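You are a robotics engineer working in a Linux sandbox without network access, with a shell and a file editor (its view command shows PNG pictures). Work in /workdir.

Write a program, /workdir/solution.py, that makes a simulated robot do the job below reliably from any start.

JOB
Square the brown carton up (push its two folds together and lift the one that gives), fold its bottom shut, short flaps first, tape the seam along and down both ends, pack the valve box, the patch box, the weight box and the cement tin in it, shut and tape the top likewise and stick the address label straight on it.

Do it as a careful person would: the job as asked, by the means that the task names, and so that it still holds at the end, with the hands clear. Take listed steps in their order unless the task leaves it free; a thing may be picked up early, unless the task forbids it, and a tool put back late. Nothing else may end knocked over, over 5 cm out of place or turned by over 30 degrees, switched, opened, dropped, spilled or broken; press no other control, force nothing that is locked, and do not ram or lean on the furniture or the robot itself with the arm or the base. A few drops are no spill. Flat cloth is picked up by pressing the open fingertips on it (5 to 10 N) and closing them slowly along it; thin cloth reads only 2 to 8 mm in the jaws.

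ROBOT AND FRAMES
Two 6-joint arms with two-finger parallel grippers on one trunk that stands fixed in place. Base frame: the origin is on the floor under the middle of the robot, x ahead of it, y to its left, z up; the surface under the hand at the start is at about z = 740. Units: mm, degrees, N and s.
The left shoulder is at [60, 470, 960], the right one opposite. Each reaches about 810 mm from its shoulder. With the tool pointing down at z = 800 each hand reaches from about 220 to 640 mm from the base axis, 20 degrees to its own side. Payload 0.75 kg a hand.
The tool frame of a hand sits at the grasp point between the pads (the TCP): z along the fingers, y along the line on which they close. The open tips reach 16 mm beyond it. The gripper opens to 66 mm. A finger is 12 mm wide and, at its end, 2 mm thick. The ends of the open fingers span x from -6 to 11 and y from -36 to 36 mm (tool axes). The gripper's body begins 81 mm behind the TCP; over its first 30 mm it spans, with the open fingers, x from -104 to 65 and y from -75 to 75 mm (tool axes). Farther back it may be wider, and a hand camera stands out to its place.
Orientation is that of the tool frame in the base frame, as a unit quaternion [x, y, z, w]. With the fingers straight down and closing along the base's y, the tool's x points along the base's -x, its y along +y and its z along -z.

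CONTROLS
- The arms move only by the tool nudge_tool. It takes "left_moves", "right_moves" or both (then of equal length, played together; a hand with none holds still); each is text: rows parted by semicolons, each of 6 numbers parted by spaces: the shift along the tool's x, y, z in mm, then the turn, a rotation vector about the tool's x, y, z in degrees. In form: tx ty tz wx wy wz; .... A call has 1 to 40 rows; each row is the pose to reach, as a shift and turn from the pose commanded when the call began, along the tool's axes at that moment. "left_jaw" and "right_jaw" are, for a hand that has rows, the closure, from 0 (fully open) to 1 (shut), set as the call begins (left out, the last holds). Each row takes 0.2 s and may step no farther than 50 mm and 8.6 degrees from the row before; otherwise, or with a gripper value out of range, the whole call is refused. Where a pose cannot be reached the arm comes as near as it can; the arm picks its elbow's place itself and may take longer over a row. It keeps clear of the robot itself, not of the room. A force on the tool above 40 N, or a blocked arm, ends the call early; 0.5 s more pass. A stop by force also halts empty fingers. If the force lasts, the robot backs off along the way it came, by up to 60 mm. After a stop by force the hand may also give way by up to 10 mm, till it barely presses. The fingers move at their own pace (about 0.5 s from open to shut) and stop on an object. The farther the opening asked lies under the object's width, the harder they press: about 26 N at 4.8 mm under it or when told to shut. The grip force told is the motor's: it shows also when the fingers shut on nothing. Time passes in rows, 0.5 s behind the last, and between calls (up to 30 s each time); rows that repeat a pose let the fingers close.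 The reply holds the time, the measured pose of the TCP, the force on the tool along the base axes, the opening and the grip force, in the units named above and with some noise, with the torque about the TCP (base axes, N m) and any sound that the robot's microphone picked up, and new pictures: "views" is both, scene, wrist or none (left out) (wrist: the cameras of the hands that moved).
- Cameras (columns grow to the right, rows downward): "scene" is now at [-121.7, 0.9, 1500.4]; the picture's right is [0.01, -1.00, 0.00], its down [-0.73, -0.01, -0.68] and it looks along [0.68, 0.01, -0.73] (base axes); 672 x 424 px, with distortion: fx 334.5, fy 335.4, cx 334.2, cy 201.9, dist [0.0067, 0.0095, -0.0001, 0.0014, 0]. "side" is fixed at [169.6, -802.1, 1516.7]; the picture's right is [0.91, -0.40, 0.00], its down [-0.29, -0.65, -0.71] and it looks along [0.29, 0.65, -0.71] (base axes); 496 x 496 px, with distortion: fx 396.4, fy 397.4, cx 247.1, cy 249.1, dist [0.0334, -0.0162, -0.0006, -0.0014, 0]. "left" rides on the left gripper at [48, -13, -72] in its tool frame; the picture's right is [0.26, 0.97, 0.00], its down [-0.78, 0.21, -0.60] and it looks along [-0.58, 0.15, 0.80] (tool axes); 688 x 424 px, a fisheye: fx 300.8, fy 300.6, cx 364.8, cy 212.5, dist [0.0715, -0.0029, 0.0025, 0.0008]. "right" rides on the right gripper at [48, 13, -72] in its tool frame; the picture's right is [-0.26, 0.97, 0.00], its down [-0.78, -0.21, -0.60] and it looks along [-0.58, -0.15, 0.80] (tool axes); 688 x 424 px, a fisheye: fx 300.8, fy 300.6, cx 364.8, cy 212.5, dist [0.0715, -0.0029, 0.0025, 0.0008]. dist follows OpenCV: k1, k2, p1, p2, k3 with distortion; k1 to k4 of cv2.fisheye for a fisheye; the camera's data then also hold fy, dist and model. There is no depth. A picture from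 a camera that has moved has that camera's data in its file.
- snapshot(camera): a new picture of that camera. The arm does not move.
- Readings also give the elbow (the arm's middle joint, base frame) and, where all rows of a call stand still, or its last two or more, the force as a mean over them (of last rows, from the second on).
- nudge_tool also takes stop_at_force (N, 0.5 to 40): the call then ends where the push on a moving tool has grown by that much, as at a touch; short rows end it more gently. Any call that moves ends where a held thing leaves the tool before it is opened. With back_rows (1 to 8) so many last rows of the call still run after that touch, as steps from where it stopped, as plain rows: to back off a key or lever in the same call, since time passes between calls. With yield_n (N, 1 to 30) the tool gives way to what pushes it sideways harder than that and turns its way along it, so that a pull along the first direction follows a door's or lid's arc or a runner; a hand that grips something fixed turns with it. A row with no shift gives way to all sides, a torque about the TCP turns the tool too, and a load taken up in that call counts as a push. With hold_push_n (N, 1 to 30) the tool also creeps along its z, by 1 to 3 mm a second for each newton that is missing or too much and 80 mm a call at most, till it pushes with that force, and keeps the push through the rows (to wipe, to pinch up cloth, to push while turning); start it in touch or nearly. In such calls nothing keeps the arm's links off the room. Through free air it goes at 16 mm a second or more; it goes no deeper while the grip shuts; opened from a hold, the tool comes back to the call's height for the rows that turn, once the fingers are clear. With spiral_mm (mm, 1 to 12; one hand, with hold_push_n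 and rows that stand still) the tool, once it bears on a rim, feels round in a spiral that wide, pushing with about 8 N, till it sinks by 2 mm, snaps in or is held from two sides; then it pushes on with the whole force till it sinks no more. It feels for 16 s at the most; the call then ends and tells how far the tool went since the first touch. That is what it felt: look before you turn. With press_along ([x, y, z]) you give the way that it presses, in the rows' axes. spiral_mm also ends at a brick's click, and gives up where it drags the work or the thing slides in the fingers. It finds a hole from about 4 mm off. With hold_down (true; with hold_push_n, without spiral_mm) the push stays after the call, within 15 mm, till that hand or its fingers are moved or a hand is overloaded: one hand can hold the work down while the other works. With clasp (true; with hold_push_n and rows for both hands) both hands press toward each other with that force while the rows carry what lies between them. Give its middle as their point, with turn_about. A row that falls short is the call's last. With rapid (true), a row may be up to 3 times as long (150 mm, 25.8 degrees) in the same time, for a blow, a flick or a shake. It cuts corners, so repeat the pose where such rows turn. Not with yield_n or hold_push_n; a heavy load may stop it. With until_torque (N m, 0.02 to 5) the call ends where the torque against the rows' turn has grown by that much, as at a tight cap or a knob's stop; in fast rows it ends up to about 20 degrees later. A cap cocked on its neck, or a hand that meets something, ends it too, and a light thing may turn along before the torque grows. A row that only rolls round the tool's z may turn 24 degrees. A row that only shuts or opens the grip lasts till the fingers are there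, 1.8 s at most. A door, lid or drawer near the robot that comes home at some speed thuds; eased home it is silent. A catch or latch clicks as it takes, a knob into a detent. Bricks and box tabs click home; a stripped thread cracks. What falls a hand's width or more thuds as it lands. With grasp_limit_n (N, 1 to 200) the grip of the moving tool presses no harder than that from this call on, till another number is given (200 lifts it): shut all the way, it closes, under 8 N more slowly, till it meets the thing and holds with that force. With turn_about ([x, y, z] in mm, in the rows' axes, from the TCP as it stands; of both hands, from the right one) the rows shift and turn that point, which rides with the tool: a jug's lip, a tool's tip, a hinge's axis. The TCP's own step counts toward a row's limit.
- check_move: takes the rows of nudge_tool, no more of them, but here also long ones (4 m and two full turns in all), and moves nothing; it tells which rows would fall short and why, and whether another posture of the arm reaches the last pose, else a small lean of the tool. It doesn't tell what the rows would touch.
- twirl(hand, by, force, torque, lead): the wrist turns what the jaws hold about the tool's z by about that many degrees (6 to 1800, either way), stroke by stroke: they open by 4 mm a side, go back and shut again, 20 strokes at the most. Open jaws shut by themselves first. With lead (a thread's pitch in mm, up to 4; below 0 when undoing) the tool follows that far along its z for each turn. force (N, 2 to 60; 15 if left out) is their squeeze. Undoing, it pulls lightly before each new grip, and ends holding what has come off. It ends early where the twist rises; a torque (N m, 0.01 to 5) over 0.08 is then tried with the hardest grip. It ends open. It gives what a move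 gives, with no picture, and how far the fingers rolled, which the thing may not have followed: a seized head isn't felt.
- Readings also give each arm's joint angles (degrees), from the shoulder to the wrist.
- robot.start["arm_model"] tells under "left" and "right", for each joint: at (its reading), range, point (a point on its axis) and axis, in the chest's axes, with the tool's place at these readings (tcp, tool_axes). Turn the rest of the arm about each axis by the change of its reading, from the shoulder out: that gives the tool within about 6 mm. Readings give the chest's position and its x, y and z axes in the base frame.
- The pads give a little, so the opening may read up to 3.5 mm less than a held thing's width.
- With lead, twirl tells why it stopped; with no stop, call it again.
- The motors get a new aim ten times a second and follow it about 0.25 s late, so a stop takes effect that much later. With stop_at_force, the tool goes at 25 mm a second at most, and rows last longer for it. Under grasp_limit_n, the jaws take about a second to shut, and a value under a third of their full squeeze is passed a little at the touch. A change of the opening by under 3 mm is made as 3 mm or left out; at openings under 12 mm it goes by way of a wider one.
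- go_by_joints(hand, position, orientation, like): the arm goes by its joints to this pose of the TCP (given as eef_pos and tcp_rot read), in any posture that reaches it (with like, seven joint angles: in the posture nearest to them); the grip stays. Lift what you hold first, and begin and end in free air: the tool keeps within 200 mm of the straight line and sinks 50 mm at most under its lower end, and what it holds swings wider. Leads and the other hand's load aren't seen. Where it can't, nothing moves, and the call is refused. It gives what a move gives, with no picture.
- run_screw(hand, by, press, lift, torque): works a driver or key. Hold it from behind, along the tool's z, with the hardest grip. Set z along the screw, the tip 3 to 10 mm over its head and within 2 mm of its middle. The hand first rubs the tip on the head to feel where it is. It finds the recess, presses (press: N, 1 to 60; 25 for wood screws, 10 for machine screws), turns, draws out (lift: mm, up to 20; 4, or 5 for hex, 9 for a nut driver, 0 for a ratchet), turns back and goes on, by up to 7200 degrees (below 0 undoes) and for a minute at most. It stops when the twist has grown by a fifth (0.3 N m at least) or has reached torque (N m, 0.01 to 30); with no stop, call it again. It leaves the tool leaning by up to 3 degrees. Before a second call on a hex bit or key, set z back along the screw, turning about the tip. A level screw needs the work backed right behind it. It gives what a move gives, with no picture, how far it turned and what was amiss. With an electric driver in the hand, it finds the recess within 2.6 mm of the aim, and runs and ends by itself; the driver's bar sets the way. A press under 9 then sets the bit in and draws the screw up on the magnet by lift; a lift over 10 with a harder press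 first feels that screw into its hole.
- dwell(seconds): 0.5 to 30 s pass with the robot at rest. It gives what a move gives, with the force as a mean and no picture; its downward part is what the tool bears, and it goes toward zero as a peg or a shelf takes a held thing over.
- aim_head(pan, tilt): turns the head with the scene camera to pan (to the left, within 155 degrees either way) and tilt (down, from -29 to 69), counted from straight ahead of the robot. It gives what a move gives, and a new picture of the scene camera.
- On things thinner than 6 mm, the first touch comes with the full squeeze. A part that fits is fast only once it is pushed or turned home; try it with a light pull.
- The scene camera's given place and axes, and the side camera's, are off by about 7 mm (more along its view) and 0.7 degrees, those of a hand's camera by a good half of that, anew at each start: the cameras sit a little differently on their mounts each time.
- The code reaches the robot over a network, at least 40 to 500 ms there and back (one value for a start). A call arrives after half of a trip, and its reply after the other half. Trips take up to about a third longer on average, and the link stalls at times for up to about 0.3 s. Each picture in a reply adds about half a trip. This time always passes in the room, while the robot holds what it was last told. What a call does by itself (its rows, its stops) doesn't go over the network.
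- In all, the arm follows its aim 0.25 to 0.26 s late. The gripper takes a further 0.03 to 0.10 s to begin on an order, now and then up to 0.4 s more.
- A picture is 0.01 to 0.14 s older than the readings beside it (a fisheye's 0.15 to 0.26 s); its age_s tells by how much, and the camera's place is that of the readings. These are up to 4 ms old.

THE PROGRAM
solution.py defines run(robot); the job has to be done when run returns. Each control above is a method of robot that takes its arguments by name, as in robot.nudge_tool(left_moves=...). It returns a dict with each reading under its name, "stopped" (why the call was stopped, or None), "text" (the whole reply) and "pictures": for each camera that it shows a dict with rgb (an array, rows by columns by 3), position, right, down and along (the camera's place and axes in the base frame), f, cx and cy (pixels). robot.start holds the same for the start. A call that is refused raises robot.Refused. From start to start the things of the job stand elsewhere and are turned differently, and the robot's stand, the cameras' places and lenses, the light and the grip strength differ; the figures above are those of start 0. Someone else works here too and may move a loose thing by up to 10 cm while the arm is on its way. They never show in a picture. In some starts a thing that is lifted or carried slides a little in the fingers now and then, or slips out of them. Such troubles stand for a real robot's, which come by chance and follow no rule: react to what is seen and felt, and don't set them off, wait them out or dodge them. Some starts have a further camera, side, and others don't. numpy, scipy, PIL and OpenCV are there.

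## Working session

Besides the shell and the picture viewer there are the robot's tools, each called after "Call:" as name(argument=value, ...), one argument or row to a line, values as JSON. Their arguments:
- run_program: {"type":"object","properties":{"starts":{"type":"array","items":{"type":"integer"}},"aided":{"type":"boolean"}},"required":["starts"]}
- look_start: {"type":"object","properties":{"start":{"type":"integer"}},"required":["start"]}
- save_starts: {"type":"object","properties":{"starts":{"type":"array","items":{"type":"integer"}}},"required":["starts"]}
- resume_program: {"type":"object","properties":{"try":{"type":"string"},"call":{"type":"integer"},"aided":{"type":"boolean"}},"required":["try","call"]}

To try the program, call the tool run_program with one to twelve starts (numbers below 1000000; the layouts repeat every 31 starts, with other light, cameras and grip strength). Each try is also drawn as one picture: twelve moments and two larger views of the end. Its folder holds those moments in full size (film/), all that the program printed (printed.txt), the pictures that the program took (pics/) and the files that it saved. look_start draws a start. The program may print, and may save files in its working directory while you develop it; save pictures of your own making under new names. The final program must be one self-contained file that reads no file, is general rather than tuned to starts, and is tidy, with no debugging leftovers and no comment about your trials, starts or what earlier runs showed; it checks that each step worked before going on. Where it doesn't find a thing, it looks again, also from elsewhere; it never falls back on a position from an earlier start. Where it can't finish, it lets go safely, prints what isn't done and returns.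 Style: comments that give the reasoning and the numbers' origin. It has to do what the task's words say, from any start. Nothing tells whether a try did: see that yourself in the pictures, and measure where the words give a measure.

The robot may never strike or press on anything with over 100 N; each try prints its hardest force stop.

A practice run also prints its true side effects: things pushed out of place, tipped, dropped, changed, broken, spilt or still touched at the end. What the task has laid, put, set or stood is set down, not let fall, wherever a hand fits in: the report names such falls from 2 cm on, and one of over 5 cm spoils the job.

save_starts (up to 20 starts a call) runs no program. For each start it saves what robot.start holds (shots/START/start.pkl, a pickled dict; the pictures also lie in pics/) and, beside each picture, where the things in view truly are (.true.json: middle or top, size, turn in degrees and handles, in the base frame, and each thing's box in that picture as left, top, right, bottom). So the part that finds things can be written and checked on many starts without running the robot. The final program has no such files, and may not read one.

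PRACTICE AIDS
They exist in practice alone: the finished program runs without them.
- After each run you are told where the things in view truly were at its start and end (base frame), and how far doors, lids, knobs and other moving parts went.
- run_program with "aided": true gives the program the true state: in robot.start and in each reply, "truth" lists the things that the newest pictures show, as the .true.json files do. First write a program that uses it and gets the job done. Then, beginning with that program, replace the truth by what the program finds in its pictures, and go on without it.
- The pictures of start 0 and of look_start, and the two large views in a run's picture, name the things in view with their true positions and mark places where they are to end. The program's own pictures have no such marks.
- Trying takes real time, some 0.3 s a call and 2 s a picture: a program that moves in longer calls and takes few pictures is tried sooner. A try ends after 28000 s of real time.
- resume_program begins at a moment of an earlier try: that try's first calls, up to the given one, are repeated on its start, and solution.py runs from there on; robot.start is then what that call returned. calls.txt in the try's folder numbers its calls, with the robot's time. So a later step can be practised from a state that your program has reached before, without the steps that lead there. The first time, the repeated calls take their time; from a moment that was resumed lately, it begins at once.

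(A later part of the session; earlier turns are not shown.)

View /workdir/v/a.png

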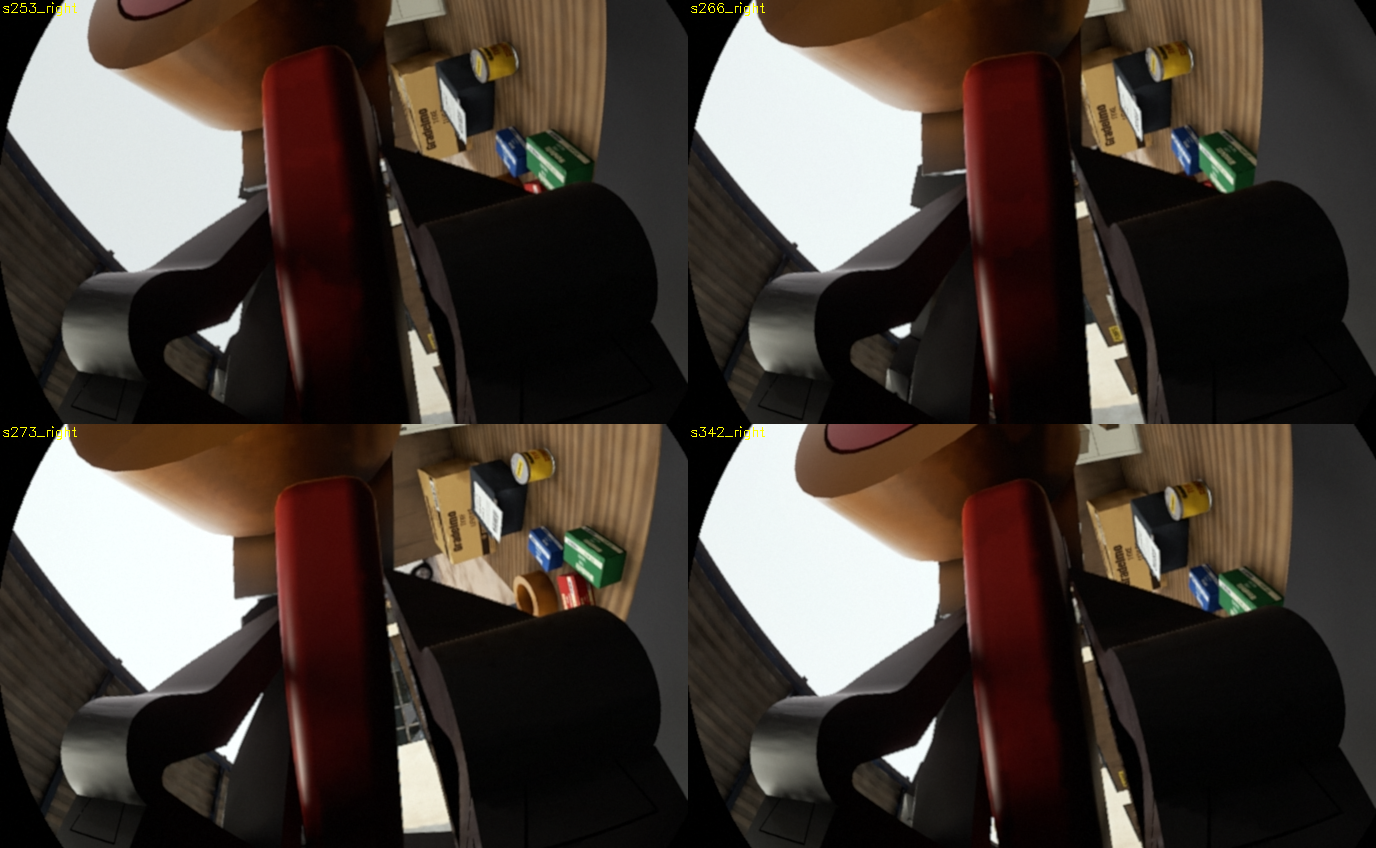

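```bash
cd /workdir; cat src/f_moves.py
```

```text
# ---------------------------------------------------------------- the hands' poses for each step
# flat is the frame on the bench under the flat carton's left fold; top is that of the opened carton (see tube).

def flat_balls(flat):
    return points_as_balls(dots(flat_model((*flat[:2, 3], yaw_of(flat)))[0][:4], [12, 18, 12, 18])[0] - 4 * Z, 6)


def carton_balls(top, depth, above):
    """The carton's walls, from depth under the frame to above over it."""
    rim = [(x, y) for x in np.linspace(-84, 84, 7) for y in np.linspace(-119, 119, 9) if abs(x) == 84 or abs(y) == 119]
    return placed(top, np.array([(x, y, z, 6) for x, y in rim for z in np.linspace(6 - depth, above - 6, 8)]))


def on_flat(point, height):
    """The right hand's shut fingertips on the flat carton; steep, so that the pads are on the card."""
    return tips((*point[:2], TABLE + 13 + height), lean(12, Y), Y)


def dragged(flat, point, shift):
    """The flat carton's frames as a fingertip drags it: it swings in behind the finger like a trailer.

    Its friction acts as if spread 135 mm round a point 185 mm from the left fold (from drags at nine points)."""
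    frames, count = [flat], math.ceil(norm(shift) / 15)
    for k in range(count):
        lever = point + shift * k / count - at(frames[-1], (0, -185, 0))
        turn = math.degrees(np.cross(lever, shift / count)[2] / (135 ** 2 + lever @ lever))
        frames.append(pose(point + shift * (k + 1) / count, rot(Z, turn)) @ pose(-point - shift * k / count) @ frames[-1])
    return frames


def at_left_fold(flat, out, height, slant=22):
    return flat @ tips((0, out, height), lean(slant, -Y), -Y)


def at_right_fold(flat, out, height):
    return flat @ tips((0, -FLAT_LONG - out, height), lean(25, Y), Y)


def raising(flat, angle):
    """The right fingers carry the raised fold round its wall's lower hinge.

    Only a push toward the other fold opens the carton without tipping it, so the fingers come upright and take the
    fold on their sides. They aim some way into it, as the arm gives 1 mm for each newton."""
    along = lean(np.interp(angle, (15, 40, 60), (25, 0, -8)), Y)
    fold = vec(0, -241 - 170 * cos(angle) + np.interp(angle, (15, 40, 90), (19, 9, 3)), 5 + 170 * sin(angle))
    return flat @ tips(fold + np.interp(angle, (40, 80), (2, 14)) * along, along, Y)


def shearing(base, angle, out=0, back=False):
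    """One hand's tips low on one wall, the other's high on the other: the pair bends the lying carton over.
    base is the frame under the middle of the wall that it lies on."""
    left, right = (150, 85) if back else (90, 155)
    return {L: base @ tips((0, 120 + out - left * cos(angle), 2 + left * sin(angle)), lean(72, -Y), -Y),
            R: base @ tips((0, -120 - out - right * cos(angle), 2 + right * sin(angle)), lean(65 if back else 10, Y), Y)}


def lying_spot(flat):
    """The carton is let slide to the right as it is bent over, so that the left hand needs no more room."""
    return flat @ pose(-170 * Y)


def squaring_paths(flat):
    bent = [shearing(flat @ pose(-120 * Y), 90), shearing(lying_spot(flat), 135), shearing(lying_spot(flat), 85, 30)]
    return {L: [at_left_fold(flat, 10, 70), at_left_fold(flat, 10, 6), at_left_fold(flat, 2, 9, 50)] + [b[L] for b in bent],
            R: [at_right_fold(flat, 14, 70), at_right_fold(flat, 14, 7)] + [raising(flat, a) for a in (20, 40, 60, 90)] + [b[R] for b in bent]}


def on_long_flap(side, angle, radius, along, off=0.0):
    return vec(side * (HALF_SHORT - radius * sin(angle) + off * cos(angle)), along, radius * cos(angle) + off * sin(angle))


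def pushing_short(top, hand, angle, off=3.5):
    """Both open fingertips on the outside of the short flap at that hand's end, 60 mm from its hinge."""
    side = -MIRROR[hand]
    point = (0, side * (HALF_LONG - 60 * sin(angle) + off * cos(angle)), 60 * cos(angle) + off * sin(angle) - SHORT_DROP)
    return top @ tips(point, lean(35, -side * Y), side * Y)


def wedging(top, height):
    """The right hand's open fingers between the short flaps' edges. The lean lifts its mount over the far long flap."""
    return top @ tips((5, 0, height), lean(10, X), X)


def pinching(top, angle, depth=22):
    """The left hand takes the far long flap by its left edge, so that a roll of the wrist folds it."""
    return top @ tips(on_long_flap(1, angle, 66, 120 - depth), -Y, vec(-sin(angle), 0, cos(angle)))


def straddling(top, angle, along, off=-1.0):
    """The right hand's open fingers lie across the seam: one tip folds the near long flap, the other ends on the far one."""
    return top @ tips(on_long_flap(-1, angle, HALF_SHORT - OPEN / 2, along, off) + OPEN / 2 * X, lean(10, Y), -Y)


def holding_seam(top, height):
    """The left hand's open fingers, one on each long flap; it leans far over to leave the gun room."""
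    return top @ tips((0, 20, height), lean(50, -Y), -Z)


def holding_aside(top, height):
    """The left hand's shut fingers on the far long flap, near its hinge and clear of the gun's way."""
    return top @ tips((66, 68, height), lean(60, vec(-1, -1.2, 0)), Z)


def on_handle(slant, twist=0, along=-192, height=-5):
    """The right hand on the gun's handle, in the gun's frame. A pinch can't keep the gun from tipping; so the hand
    slants toward the nose, and the handle's tail comes to rest against the palm."""
    return pose((along, 33, height), rot(Z, twist) @ axes(lean(slant, X), -Y))


def rolling(top, along, height, pitch, bank=0.0):
    """The gun's frame with its roller over the seam. At pitch 0 its nose points to the carton's -y, at 90 down; the
    bank lifts the hand. At the carton's ends the handle swings a little toward the robot, or the arm would not reach."""
    return top @ pose((0, along, height), rot(Z, 8 * cos(pitch)) @ axes(-X, x=-Y * cos(pitch) - Z * sin(pitch)) @ rot(X, -bank))


def gun_path(gun):
    """Look, approach, grip and lift. The jaws may come a little askew, to keep the wrist's roll off its end."""
    def path(twist):
        tool = gun @ on_handle(12, twist)
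        return [shifted(tool, gun[:3, :3] @ (60, 10, 150)), backed(tool, 60), tool, shifted(tool, 170 * Z)]
    return max(map(path, (0, 4, -4, 8, -8, 12, -12)), key=lambda poses: min(8, ease(R, poses, 1)))


def laying_down(gun, hold):
    """The gun hangs nose down, so its nose comes on the bench first, and the hand then sinks round that point.
    However deep the grip, the fingertips stay off the bench."""
    tool, nose = gun_path(gun)[2], vec(8, 0, -27)
    flat = tool @ inv(on_handle(12))
    return [pose(at(flat @ pose(nose, rot(Y, s * (hold[0] - 12))), (hold[2], 33, max(hold[3], -9)) - nose), tool[:3, :3])
            for s in np.linspace(1, 0, 7)]


def on_fallen_gun(gun, along, slant, facing):
    """facing: whether the tool's y is the gun's (1) or against it (-1)."""
    return pose(at(gun, (along, 33, 0)) - 5 * Z, axes(lean(slant, gun[:3, 0]), facing * gun[:3, 1]))


def pulling(gun, home, slant, facing):
    """Slides a fallen gun some way toward its place."""
    tool, way = on_fallen_gun(gun, -184, slant, facing), at(home, -140 * X) - at(gun, -184 * X)
    return [backed(tool, 110), tool, shifted(tool, min(100, norm(way)) * unit(way))]


def fetching(gun, home, along, slant, facing, extra_turn):
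    """A fallen gun is taken by its handle's tail, so that it swings down to hang. It can then be turned about the
    plumb line and be laid down with the right side up: the hand slants, which leaves the nose ahead, and sinks round it.
    extra_turn: 0, or 360 to turn the other way round."""
    tool, reach = on_fallen_gun(gun, along, slant, facing), 10 - along
    nose = at(home, (10, 33, 0))
    arc = [pose(nose + reach * (Z * sin(a) - home[:3, 0] * cos(a)) - (5 + 17 * sin(a)) * Z, axes(lean(tilt, home[:3, 0]), facing * home[:3, 1]))
           for a, tilt in zip((76, 65, 50, 35, 20, 10, 0), (35, 35, 30, 25, 20, 15, 10))]
    up, over = shifted(tool, (reach + 40) * Z), shifted(arc[0], 60 * Z)
    turn = wrap(yaw_of(home) + 90 - math.degrees(math.atan2(gun[1, 1], gun[0, 1])), 360)
    turn -= math.copysign(extra_turn, turn)
    swing = [pose(blend(up, over, s)[:3, 3], rot(Z, s * turn) @ up[:3, :3]) for s in np.linspace(0, 1, 9)]
    return [backed(tool, 110), tool] + swing + [over] + arc


def shoving(axis, out):
    """Both hands against the end walls; low down, they come more from above so as to stay over the robot's stand."""
    low = np.interp(axis[2, 3] - TABLE, (80, 160), (1, 0))
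    return {L: axis @ tips((HALF_LONG + 3 + out) * Y, lean(78 - 21 * low, -Y), X),
            R: axis @ tips(-(HALF_LONG + 3 + out) * Y, lean(78 - 12 * low, Y), Z)}


def truing(axis, twist, out):
    """The left hand's two tips lie across an end wall and twist it; the right hand holds against them."""
    return {L: axis @ pose((HALF_LONG + 3 + out) * Y, rot(Z, twist)) @ tips((0, 0, 0), lean(78, -Y), Z), R: shoving(axis, out)[R]}


def turning(axis, roll, out):
    """Both hands roll with the carton, as in a lathe; the left's mount swings over the top, clear of bench and stand.
    Fingertips that slant by more than some 12 degrees are slippery, so both come nearly square.
    The right hand tips over its two as it rolls, so that it comes a little from above both before and after."""
    return {L: axis @ tips((HALF_LONG + 3 + out) * Y, lean(80, -Y), rot(Y, roll - 145) @ X),
            R: axis @ pose(r=rot(Y, roll)) @ tips(-(HALF_LONG + 3 + out) * Y, lean(90 - 8 * cos(roll), Y), Z)}


def at_level(top, height):
    return level(*top[:2, 3], yaw_of(top), TABLE + height)


def turning_steps(top, first=180):
    """The axis lies 75 mm from the carton's bottom, which keeps the turning hand off the bench before and after."""
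    steps = [(115 if first == 180 else 88, first)] + [(190, roll) for roll in range(first, -1, -15)] + [(88, 0), (73, 0)]
    return [(at_level(top, height), roll) for height, roll in steps]


def standing_path(lying, standing):
    """The right hand takes the upper long flap's edge and tips the carton up over its far lower edge, then turns it.
    At first it points a little down, to stay over the robot's own stand."""
    yaw, path = math.degrees(math.atan2(-lying[0, 1], lying[1, 1])), []
    for share in np.linspace(0, 1, 21):
        angle, way = 90 * min(1, share / 0.75), max(0, share - 0.4) / 0.6
        turn = rot(Z, yaw + way * (yaw_of(standing) - yaw)) @ rot(Y, angle - 90)
        place = (1 - way) * at(lying, -51 * Z) + way * standing[:3, 3] + 51 * turn[:, 2]
        top = pose((*place[:2], TABLE + (HALF_SHORT + 2) * cos(angle) + ON_FLAPS * sin(angle)), turn)
        path.append(top @ tips((HALF_SHORT, 0, FLAP - 24), lean(max(0, 10 - angle), -X), Y))
    # The way out leans toward the shoulder, as the arm is nearly stretched.
    return [backed(path[0], 55)] + path + [top @ tips((HALF_SHORT, 0, FLAP + 22), lean(14, X), Y)]


def grasps(good):
    """(slant, tool pose in the good's frame): across its width, the pads' middle over its middle, the mount up."""
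    height = max(good.size[2] - 24, 11)
    for yaw in range(0, 360, 30 if good.round else 180):
        way = vec(cos(yaw), sin(yaw), 0)
        for slant in (12, 24, 0, 36):
            yield slant, tips(height * Z + 11 * sin(slant) * way, lean(slant, way), way)


def taking(tool):
    """Look, approach, grip and lift. From straight behind the grasp the good would be at the picture's edge."""
    return [tool @ pose((22, 0, -105)), backed(tool, 45), tool, shifted(tool, 80 * Z)]


# Each good's place on the carton's floor (across, along) and the hand's slant there. They stand side by side, as
# the short flaps dip into the carton when they are folded. The slants keep the hand's body between the flaps.
SLOTS = {VALVE: (33, -54, 30), PATCH: (33, 38, 6), WEIGHT: (-33, 38, 6), TIN: (-33, -54, 30)}


def packing_path(top, good, grasp):
    """From over the flaps at the left end, till the good's lowest edge is on the floor, which is two cards thick."""
    across, along, slant = SLOTS[good.name]
    turn = top[:3, :3] @ rot(Y, -math.copysign(17, across)) @ axes(lean(slant, -Y), x=Y)
    corners = at(inv(grasp), good.corners) @ turn.T
    tool = pose((*(at(top, (across, along, 0)) - corners.mean(0))[:2], TABLE + 7 - corners[:, 2].min()), turn)
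    over = pose(at(top, (0, 25, tool[2, 3] + 210 - top[2, 3])), top[:3, :3] @ axes(lean(max(slant, 20), -Y), x=Y))
    return [over, shifted(tool, 80 * Z), tool]


def good_balls(good):
    a, b, h = good.size
    if good.round:
        return points_as_balls(ring(0, 0, 15, (10, h - 10), 8), 10)
    return points_as_balls(grid(np.linspace(8 - a / 2, a / 2 - 8, 5), np.linspace(8 - b / 2, b / 2 - 8, 3), (8, h - 8)), 9)


def on_label(slant, twist, across=0.0):
    """The left hand on the label's free end, 15 mm in, with that end bent up by slant. In the label's frame."""
    way = vec(cos(twist), sin(twist), 0)
    return pose((15 - LABEL_HALF[0], across, 0), rot(Y, slant)) @ tips((0, 0, 0), way, np.cross(Z, way))


def peeling(label, slant, twist):
    """Look, approach, pinch and peel."""
    tool = label @ on_label(slant, twist)
    return [shifted(backed(tool, 50), 60 * Z), backed(tool, 30), tool] + [shifted(tool, label[:3, :3] @ d) for d in ((5, 0, 45), (10, 0, 130))]


def label_place(top):
    """As on the picture board: in the middle of one flap, lengthwise."""
    return top @ level(42, 0, -90, 2)


def sticking(top, twist, across=0.0):
    """The label hangs 12 degrees steeper than the fingers. Its far edge is set down first, and the hand sinks round it.
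    With less than 30 degrees of slant the lower finger's root would meet the carton before its tip."""
    tool, free = on_label(30, twist, across), 2 * LABEL_HALF[0] - 15
    path = [label_place(top) @ shifted(tool, free * vec(1.04 - cos(angle), 0, sin(angle))) for angle in (42, 34, 24, 14, 4)]
    return [shifted(path[0], 25 * Z)] + path


def dabbing(top, along, height):
    """The right hand's fingertips on the label."""
    return label_place(top) @ tips((along, 0, height), lean(25, -X), -X)
```

```bash
cd /workdir; for d in runs/104_* runs/105_* runs/106_*; do echo == $d; grep -E "^#[0-9]+ \[ ?(-35|35|110)\. " $d/log.txt | sed 's/  */ /g; s/^#[0-9]* //' | awk '{printf "%s | ", $0; if (NR%3==0) print ""}'; echo; done | cut -c1-220
```

```text
== runs/104_start13
[-35. 2. 90.] lag [-2.6 -0.4 10.9] 21.8 rip rip | [110. 2. 90.] lag [-1.5 -2.7 8.9] 21.8 rip rip rip rip | [-35. 2. 90.] lag [-0.2 0.2 10.1] 21.8 rip rip | 
[110. 2. 90.] lag [ 2.3 -1.3 9.3] 21.8 rip rip rip | [-35. 6. 90.] lag [-0.6 0.4 5.9] 21.8 rip rip | [110. 6. 90.] lag [ 0.5 -1.1 6.1] 21.8 rip rip rip rip | 

== runs/104_start17
[-35. 4. 90.] lag [-2.2 -0.1 7.8] 21.8 rip rip | [110. 4. 90.] lag [-1.2 -2.5 8.4] 21.8 rip rip rip | [-35. 4. 90.] lag [-1. -1.5 7.7] 21.8 rip rip | 
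[110. 4. 90.] lag [ 1.1 -1.4 8.8] 21.8 rip rip rip rip | [-35. 2. 90.] lag [-1.2 -0.1 9.3] 21.8 rip rip | [110. 2. 90.] lag [ 1.6 -1.9 10.6] 21.8 rip rip rip rip | 
[-35. 8. 90.] lag [-0.6 -0.5 4.4] 22.0 rip rip | [110. 8. 90.] lag [-0.2 -1.2 4.8] 21.8 rip rip rip rip | 
== runs/104_start2
[-35. 4. 90.] lag [-2.5 -0.5 10.5] 21.6 rip rip | [110. 4. 90.] lag [-0.5 -1.8 10.1] 21.6 rip rip rip | [-35. -2. 90.] lag [ -3.1 -19.2 -2.7] 27.1 rip | 
[110. -2. 90.] lag [ -0.7 -14.3 -5.7] 25.0 | 
== runs/104_start4
[-35. -2. 90.] lag [-3.3 0. 9.2] 21.8 rip rip | [110. -2. 90.] lag [-1.3 -0.9 9.6] 21.8 rip rip rip rip | [-35. 0. 90.] lag [-1. -0.8 7.5] 21.8 rip rip | 
[110. 0. 90.] lag [0.5 1. 7.4] 21.8 rip rip rip | 
== runs/105_start17
[-35. 4. 90.] lag [-0.1 -0.7 7.7] 21.8 rip rip | [35. 4. 90.] lag [-1.5 -0.6 8. ] 21.8 rip | [110. 4. 90.] lag [ 0.5 -1.8 8.1] 21.8 rip rip | 

== runs/106_start0
[-35. 4. 90.] lag [-1.3 0.4 7.1] 21.8 rip rip | [35. 4. 90.] lag [-1.3 0. 6.7] 21.8 rip rip | [110. 4. 90.] lag [0.5 1.2 6.2] 21.8 rip rip | 
[-35. 6. 90.] lag [-1.1 -3.2 4.2] 21.8 rip rip | [35. 6. 90.] lag [-1.3 0.6 4.5] 21.8 rip rip | [110. 6. 90.] lag [ 0.7 -1.7 4.1] 21.8 rip rip | 

== runs/106_start1
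[-35. 6. 90.] lag [-1.2 -0.6 7.1] 21.8 rip rip | [35. 6. 90.] lag [-1.8 -1.1 6.9] 21.8 rip rip | [110. 6. 90.] lag [ 0.6 -0.9 6. ] 21.8 rip rip | 
[-35. 8. 90.] lag [-1.8 -0.5 6.8] 21.7 rip rip | [35. 8. 90.] lag [-0.7 0.2 5.9] 21.7 rip rip | [110. 8. 90.] lag [-0.4 -0.5 5.6] 21.7 rip rip | 

== runs/106_start22
[-35. 2. 90.] lag [-1.6 0.5 6.9] 21.8 rip rip | [35. 2. 90.] lag [-1.4 -0.8 8. ] 21.8 rip | [110. 2. 90.] lag [-0.9 -2. 7.5] 21.8 rip rip | 
[-35. -2. 90.] lag [-1.3 0.2 10. ] 21.8 rip rip | [35. -2. 90.] lag [-0.5 -0.9 10.8] 21.8 rip | [110. -2. 90.] lag [ 2.3 -1.1 11.1] 21.8 rip rip | 

== runs/106_start24
[-35. 0. 90.] lag [-1.1 -0.6 11. ] 21.6 rip rip | [35. 0. 90.] lag [-1.4 -0.8 10.5] 21.6 rip rip | [110. 0. 90.] lag [0.3 4.2 1.2] 21.6 rip rip | 
[-35. 2. 90.] lag [-3.7 -0.7 9.4] 21.6 rip rip | [35. 2. 90.] lag [-2.1 -0.1 8.8] 21.6 rip rip | [110. 2. 90.] lag [-0.5 -2.1 8.9] 21.6 rip rip | 
[110. -26. 12.] lag [-5.1 11. -5.5] 21.6 | [-35. 0. 90.] lag [-2.7 -0.6 9.8] 21.6 rip rip | [35. 0. 90.] lag [-2.8 -1.1 10.4] 21.6 rip | 
[110. 0. 90.] lag [-1.7 -1. 10.1] 21.6 rip rip | [-35. 6. 90.] lag [-1.9 0.8 5.6] 21.6 rip rip | [35. 6. 90.] lag [-2.7 -0.4 5.8] 21.6 rip rip | 
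[110. 6. 90.] lag [-1.8 0.9 1.6] 21.6 rip rip | [-35. 2. 90.] lag [-2.7 -2. 8.5] 21.9 rip rip | [35. 2. 90.] lag [-1.8 -2. 8.1] 21.9 rip | 
[110. 2. 90.] lag [-2.2 -2.9 8. ] 21.9 rip rip | [-35. 2. 90.] lag [-1.3 -1. 9.2] 21.6 rip rip | [35. 2. 90.] lag [-1.5 -1.4 8.7] 21.6 rip rip | 
[110. 2. 90.] lag [-0.3 3.7 1.8] 21.6 rip rip | 
== runs/106_start5
[-35. 0. 90.] lag [-2.3 -0.5 9.6] 21.7 rip | [35. 0. 90.] lag [-2.4 -1.3 10.3] 21.7 rip rip | [110. 0. 90.] lag [ 0.2 -1.6 10. ] 21.7 rip rip | 
[-35. 0. 90.] lag [0.3 0. 8.2] 21.7 rip rip | [35. 0. 90.] lag [ 0.8 -0.1 9.5] 21.7 rip rip | [110. 0. 90.] lag [0.2 3.2 6. ] 21.7 rip rip | 

== runs/106_start8
[-35. 6. 90.] lag [-1.2 -0.2 6.2] 21.8 rip rip | [35. 6. 90.] lag [-1.3 -1.1 5.6] 21.8 rip | [110. 6. 90.] lag [-0.2 -0. 4.3] 21.8 rip rip | 
[110. -26. 12.] lag [-3.4 6.3 -4.2] 23.4 | [-35. 8. 90.] lag [-0.4 -0.5 1.9] 21.8 rip | [35. 8. 90.] lag [-0.9 0.7 0.8] 21.8 rip rip | 
[110. 8. 90.] lag [-1.8 -0.8 0.5] 21.8 rip rip | [-35. 2. 90.] lag [-2.8 1.2 9.1] 21.8 rip rip | [35. 2. 90.] lag [-2.5 -0. 8.8] 21.8 rip rip | 
[110. 2. 90.] lag [-0.4 -1.7 8.5] 21.8 rip rip | [110. -26. 12.] lag [-2.1 8.2 -3. ] 23.8 | [-35. 6. 90.] lag [-1.8 -0.1 4.3] 21.8 rip rip | 
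[35. 6. 90.] lag [-2. -0.3 3.9] 21.8 rip | [110. 6. 90.] lag [-1.8 -0.8 2.2] 21.8 rip rip | [110. -26. 12.] lag [-3.6 6.7 -3. ] 23.8 | 
```

```bash
cd /workdir; cat src/d_things.py
```

```text
# ---------------------------------------------------------------- the things
# Sizes were measured on the things themselves. The carton's walls are 240 x 170 inside and 3.5 thick.

HALF_LONG, HALF_SHORT, FLAP = 122.0, 87.0, 85.0     # to the middle of the card
SHORT_DROP = 4.0                                    # the short flaps are hinged this much nearer the middle
ON_FLAPS, ON_BOTTOM = 187.0, 103.0                  # height of the upper long hinges, upside down and upright
FLAT_LONG, FLAT_HALF = 411.0, 136.0


def outline_of(panel):
    return [(panel[k], panel[(k + 1) % 4]) for k in range(4)]


def flat_model(x):
    """The flat carton. x: the middle of its left fold and its yaw; the carton lies toward that frame's -y."""
    frame = level(*x[:3], TABLE + 9)
    top = np.array([(-FLAT_HALF, 0, -3), (FLAT_HALF, 0, -3), (FLAT_HALF, -FLAT_LONG, 2), (-FLAT_HALF, -FLAT_LONG, 2)])
    slots = [((s * 52, -170, 3), (s * FLAT_HALF, -170, 3)) for s in (1, -1)]
    return at(frame, np.array(outline_of(top) + slots)), at(frame, top[None])


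def tube(frame, depth, skew, flaps):
    """Lines and panels of the opened carton. The frame is in the middle of one opening, with y along the seam and
    z out of the carton. flaps: how far the flaps at +y, -y, +x and -x are folded in; skew: degrees off square."""
    wide = (HALF_SHORT + 1) * vec(cos(skew), sin(skew), 0)
    long = (HALF_LONG + 1) * Y
    lines, panels = [], []
    for out, along, drop, angle in zip((long, -long, wide, -wide), (wide, wide, long, long), (SHORT_DROP, SHORT_DROP, 0, 0), flaps):
        inward = -unit(out - along * (out @ along) / (along @ along))
        hinge, foot, side = out - drop * Z, out - (depth - drop * (depth > 150)) * Z, along - 3 * unit(along)
        tip = hinge + FLAP * (Z * cos(angle) + inward * sin(angle))
        panels += [(foot - along, foot + along, hinge + along, hinge - along), (hinge - side, hinge + side, tip + side, tip - side)]
        lines += [(foot - along, foot + along)] + outline_of(panels[-1])
    lines += [(i * long + j * wide - depth * Z, i * long + j * wide) for i in (1, -1) for j in (1, -1)]
    return at(frame, np.array(lines)), at(frame, np.array(panels))


def standing_model(height):
    """x: place and yaw, skew, and the four upper flaps."""
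    return lambda x: tube(level(*x[:3], TABLE + height), height, x[3], x[4:])


def shut_model(top):
    """x: shift and turn from top, and lift."""
    return lambda x: tube(top @ level(*x), top[2, 3] - TABLE, 0, (90, 90, 90, 90))


def lying_frame(x):
    """The frame of the opening that faces the robot, for a carton on its side. x: place, yaw and skew."""
    return level(*x[:3], TABLE + 2 + HALF_SHORT * cos(x[3])) @ pose(-51 * X, rot(Y, -90))


def half_turned_model(x):
    """The taped carton on its side, its opening away from the robot. x: place and yaw of its walls' middle."""
    return tube(level(*x, TABLE + HALF_SHORT + 2) @ pose(51 * X, rot(Y, 90)), ON_BOTTOM, 0, (0, 0, 0, 0))


def lying_model(x):
    return tube(lying_frame(x), ON_FLAPS, x[3], (0, 0, 0, 0))


# The goods: length, width and height, and the colour that each is known by.
VALVE, PATCH, WEIGHT, TIN = "valve box", "patch box", "weight box", "cement tin"
SIZES = {VALVE: (85, 48, 42), PATCH: (80, 52, 32), WEIGHT: (70, 45, 34), TIN: (50, 50, 52)}
COLOUR = {VALVE: "green", PATCH: "red", WEIGHT: "blue", TIN: "yellow"}
# The tape gun lies on its side. Its frame is on the roller, x toward the nose and y toward the roll.
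GUN_MIDDLE = TABLE + 29
HANDLE = block((-295, -168), (22, 44), (-17, 17))
HUB = ring(-105, 59, 37, [25], 20)
# The label lies on the feeder, x toward its heading; the peel bar sticks out beside its free end.
FEEDER_TOP = TABLE + 75
LABEL_HALF = vec(57, 38)
LABEL_SHEET = block((-57, 57), (-38, 38), [0])
LABEL_WHITE = np.vstack([LABEL_SHEET, block((-32, -24), (-50, 50), [0])])


class Good:
    """One of the goods as it lies: its length, width and height, and its frame on the bench, with x along its length."""

    def __init__(self, name, size, frame=None):
        self.name, self.size, self.frame = name, size, frame
        a, b, h = size
        self.round = name == TIN and size == SIZES[TIN]
        if name == TIN:
            self.corners = ring(0, 0, a / 2, (0, h), 20) if self.round else ring(0, h / 2, h / 2, (-a / 2, a / 2), 20)[:, (2, 0, 1)]
        else:
            self.corners = block((-a / 2, a / 2), (-b / 2, b / 2), (0, h))
        # The jaws open no wider than need be: some goods stand only 3 cm from their neighbours.
        self.opening = b + 13.0

    def moved(self, frame):
        return Good(self.name, self.size, frame)


def fit_patches(view, outlines, corners, floor, fits_here, yaws):
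    """Fits a shape, whose frame is at the height floor, to each patch. Returns (mean miss, frame), best first."""
    found = []
    for outline in outlines:
        middle = view.at_height(outline, floor + corners[:, 2].mean()).mean(0)
        if fits_here(middle) and view.holds(outline, 1).all():
            guesses = [(*(middle - rot(Z, yaw) @ corners.mean(0))[:2], yaw) for yaw in yaws]
            x, miss = fit_outline(view, outline, lambda x: at(level(*x, floor), corners), guesses, vec(99, 99, 60))
            found.append((miss, level(*x, floor)))
    return sorted(found, key=lambda f: f[0])


def find_good(view, name, fits_here, tumbled=False):
    """(mean miss, good) for each patch of its colour, best first. One that has tumbled may lie on any face."""
    a, b, h = SIZES[name]
    sizes = [(a, b, h)] + ([] if not tumbled else [(h, a, b)] if name == TIN else [(a, h, b), (b, h, a)])
    # The tin's white lid reaches 25 mm from its yellow tag.
    outlines = blobs(view, COLOUR[name], 32 * view.f[0] / (view.eye[2] - TABLE - h))
    return sorted(((miss, good.moved(frame)) for good in (Good(name, size) for size in sizes)
                   for miss, frame in fit_patches(view, outlines, good.corners, TABLE, fits_here, (0,) if good.round else (0, 60, 120))),
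                  key=lambda f: f[0])


def find_gun(view):
    """The gun's frame from its red handle and its red hub, or None."""
    outlines = blobs(view, "red")
    handles, hubs = (fit_patches(view, outlines, shape - shape.mean(0) * (1, 1, 0), GUN_MIDDLE, lambda p: p[1] < -150, yaws)
                     for shape, yaws in ((HANDLE, (-50, 0, 50)), (HUB, (0,))))
    apart = (HUB.mean(0) - HANDLE.mean(0)) * (1, 1, 0)
    pairs = [(a + b + abs(norm(hub[:3, 3] - handle[:3, 3]) - norm(apart)), handle[:3, 3], hub[:3, 3])
             for a, handle in handles for b, hub in hubs]
    miss, handle, hub = min(pairs, key=lambda p: p[0], default=(99, None, None))
    if miss > 20:
        return None
    turn = rot(Z, math.degrees(math.atan2(*(hub - handle)[1::-1]) - math.atan2(apart[1], apart[0])))
    return pose((handle + hub) / 2 - turn @ (HUB.mean(0) + HANDLE.mean(0)) * (0.5, 0.5, 0), turn)


def find_fallen_gun(view):
    """The gun's frame, or None. Its handle leaves four ways for it to lie, and the roll's place tells which."""
    wood, found = colour_mask(view, "wood").astype(np.float32), []
    for miss, handle in fit_patches(view, blobs(view, "red"), HANDLE - HANDLE.mean(0), GUN_MIDDLE, lambda p: p[1] < -50, (0, 60, 120)):
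        for turn in (np.eye(3), rot(X, 180), rot(Y, 180), rot(Z, 180)) if miss < 5 else ():
            gun = handle @ pose(r=turn) @ pose(-HANDLE.mean(0))
            pixels = view.pixel(at(gun, ring(-105, 59, 48, (-20, 20), 20)))
            if view.holds(pixels).all():
                found.append((np.mean(np.maximum(view.read(pixels, wood), is_robot(view.read(pixels)) / 2)), gun))
    bare, gun = min(found, key=lambda f: f[0], default=(1, None))
    return gun if bare < 0.25 else None


def looks_shut(view, top):
    """A shut end is evenly lit (its log brightness spreads by 0.02 to 0.06), while an open one is not (0.2 or more)."""
    return view.read(view.pixel(at(top, grid((-65, -45, 45, 65), range(-90, 91, 20), [0]))))[:, 2].std() < 0.14


def tape_marks(view, top, spots):
    """By how much the tape's orange (0.1 to 0.3 on top, 0.5 to 1 on the walls) shows at each spot of the seam."""
    points = at(top, spots[:, None] + grid((-52, -42, 42, 52, -9, 9), [0], [0]))
    pixels = view.pixel(points)
    tones, free = view.read(pixels), unhidden(view.eye, at(top, spots), tube(top, ON_BOTTOM, 0, (90,) * 4)[1])
    warmth = tones[..., :2].sum(2)
    return (warmth[:, 4:].mean(1) - np.median(warmth[:, :4], axis=1)) * (free & np.all(view.holds(pixels) & (warmth > 0.2), 1))


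def rim(radius, height, first, last):
    points = [(-105 + radius * cos(a), 59 + radius * sin(a), height) for a in np.linspace(first, last, 1 + (last - first) // 12)]
    return list(zip(points, points[1:]))


def held_gun_model(tool):
    """The rims of the tape roll, as far as the holding hand's camera sees them. x: as for on_handle."""
    lines = np.array(rim(55, 24, 100, 290) + rim(38, 24, 110, 280) + rim(55, -24, 140, 260))
    handle = np.array([[(-295, 21, 17), (-166, 21, 17), (-166, 45, 17), (-295, 45, 17)]])
    return lambda x: tuple(at(tool @ inv(on_handle(*x)), part) for part in (lines, handle))


def label_model(height):
    def model(x):
        sheet = at(level(*x, height), np.array([(1, 1, 0), (1, -1, 0), (-1, -1, 0), (-1, 1, 0)]) * (*LABEL_HALF, 0))
        return np.array(outline_of(sheet)), []
    return model


def held_label_model(pinch):
    """The label hanging from the fingertips at pinch. x: its shift along and across, its turn and its droop."""
    def model(x):
        spine = [vec(-15, 0, 0), vec(0, 0, 0)]
        for share in (0.55, 1.15, 1.3):
            spine.append(spine[-1] + 33 * rot(Y, share * x[3]) @ X)
        sides = [[point + side * LABEL_HALF[1] * Y for point in spine] for side in (1, -1)]
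        lines = [pair for side in sides for pair in zip(side, side[1:])] + [(sides[0][-1], sides[1][-1])]
        return at(pinch @ level(*x[:3], 0), np.array(lines)), []
    return model


def find_label(view, height, white, yaw, fits_here):
    """The label's frame, or None."""
    found = fit_patches(view, blobs(view, "white"), white, height, fits_here, (yaw - 25, yaw + 25))
    if not found or found[0][0] > 8:
        return None
    x, _ = fit_edges([view], label_model(height), (*found[0][1][:2, 3], yaw_of(found[0][1])), (4, 4, 4), (3, 2))
    return level(*x, height)
```

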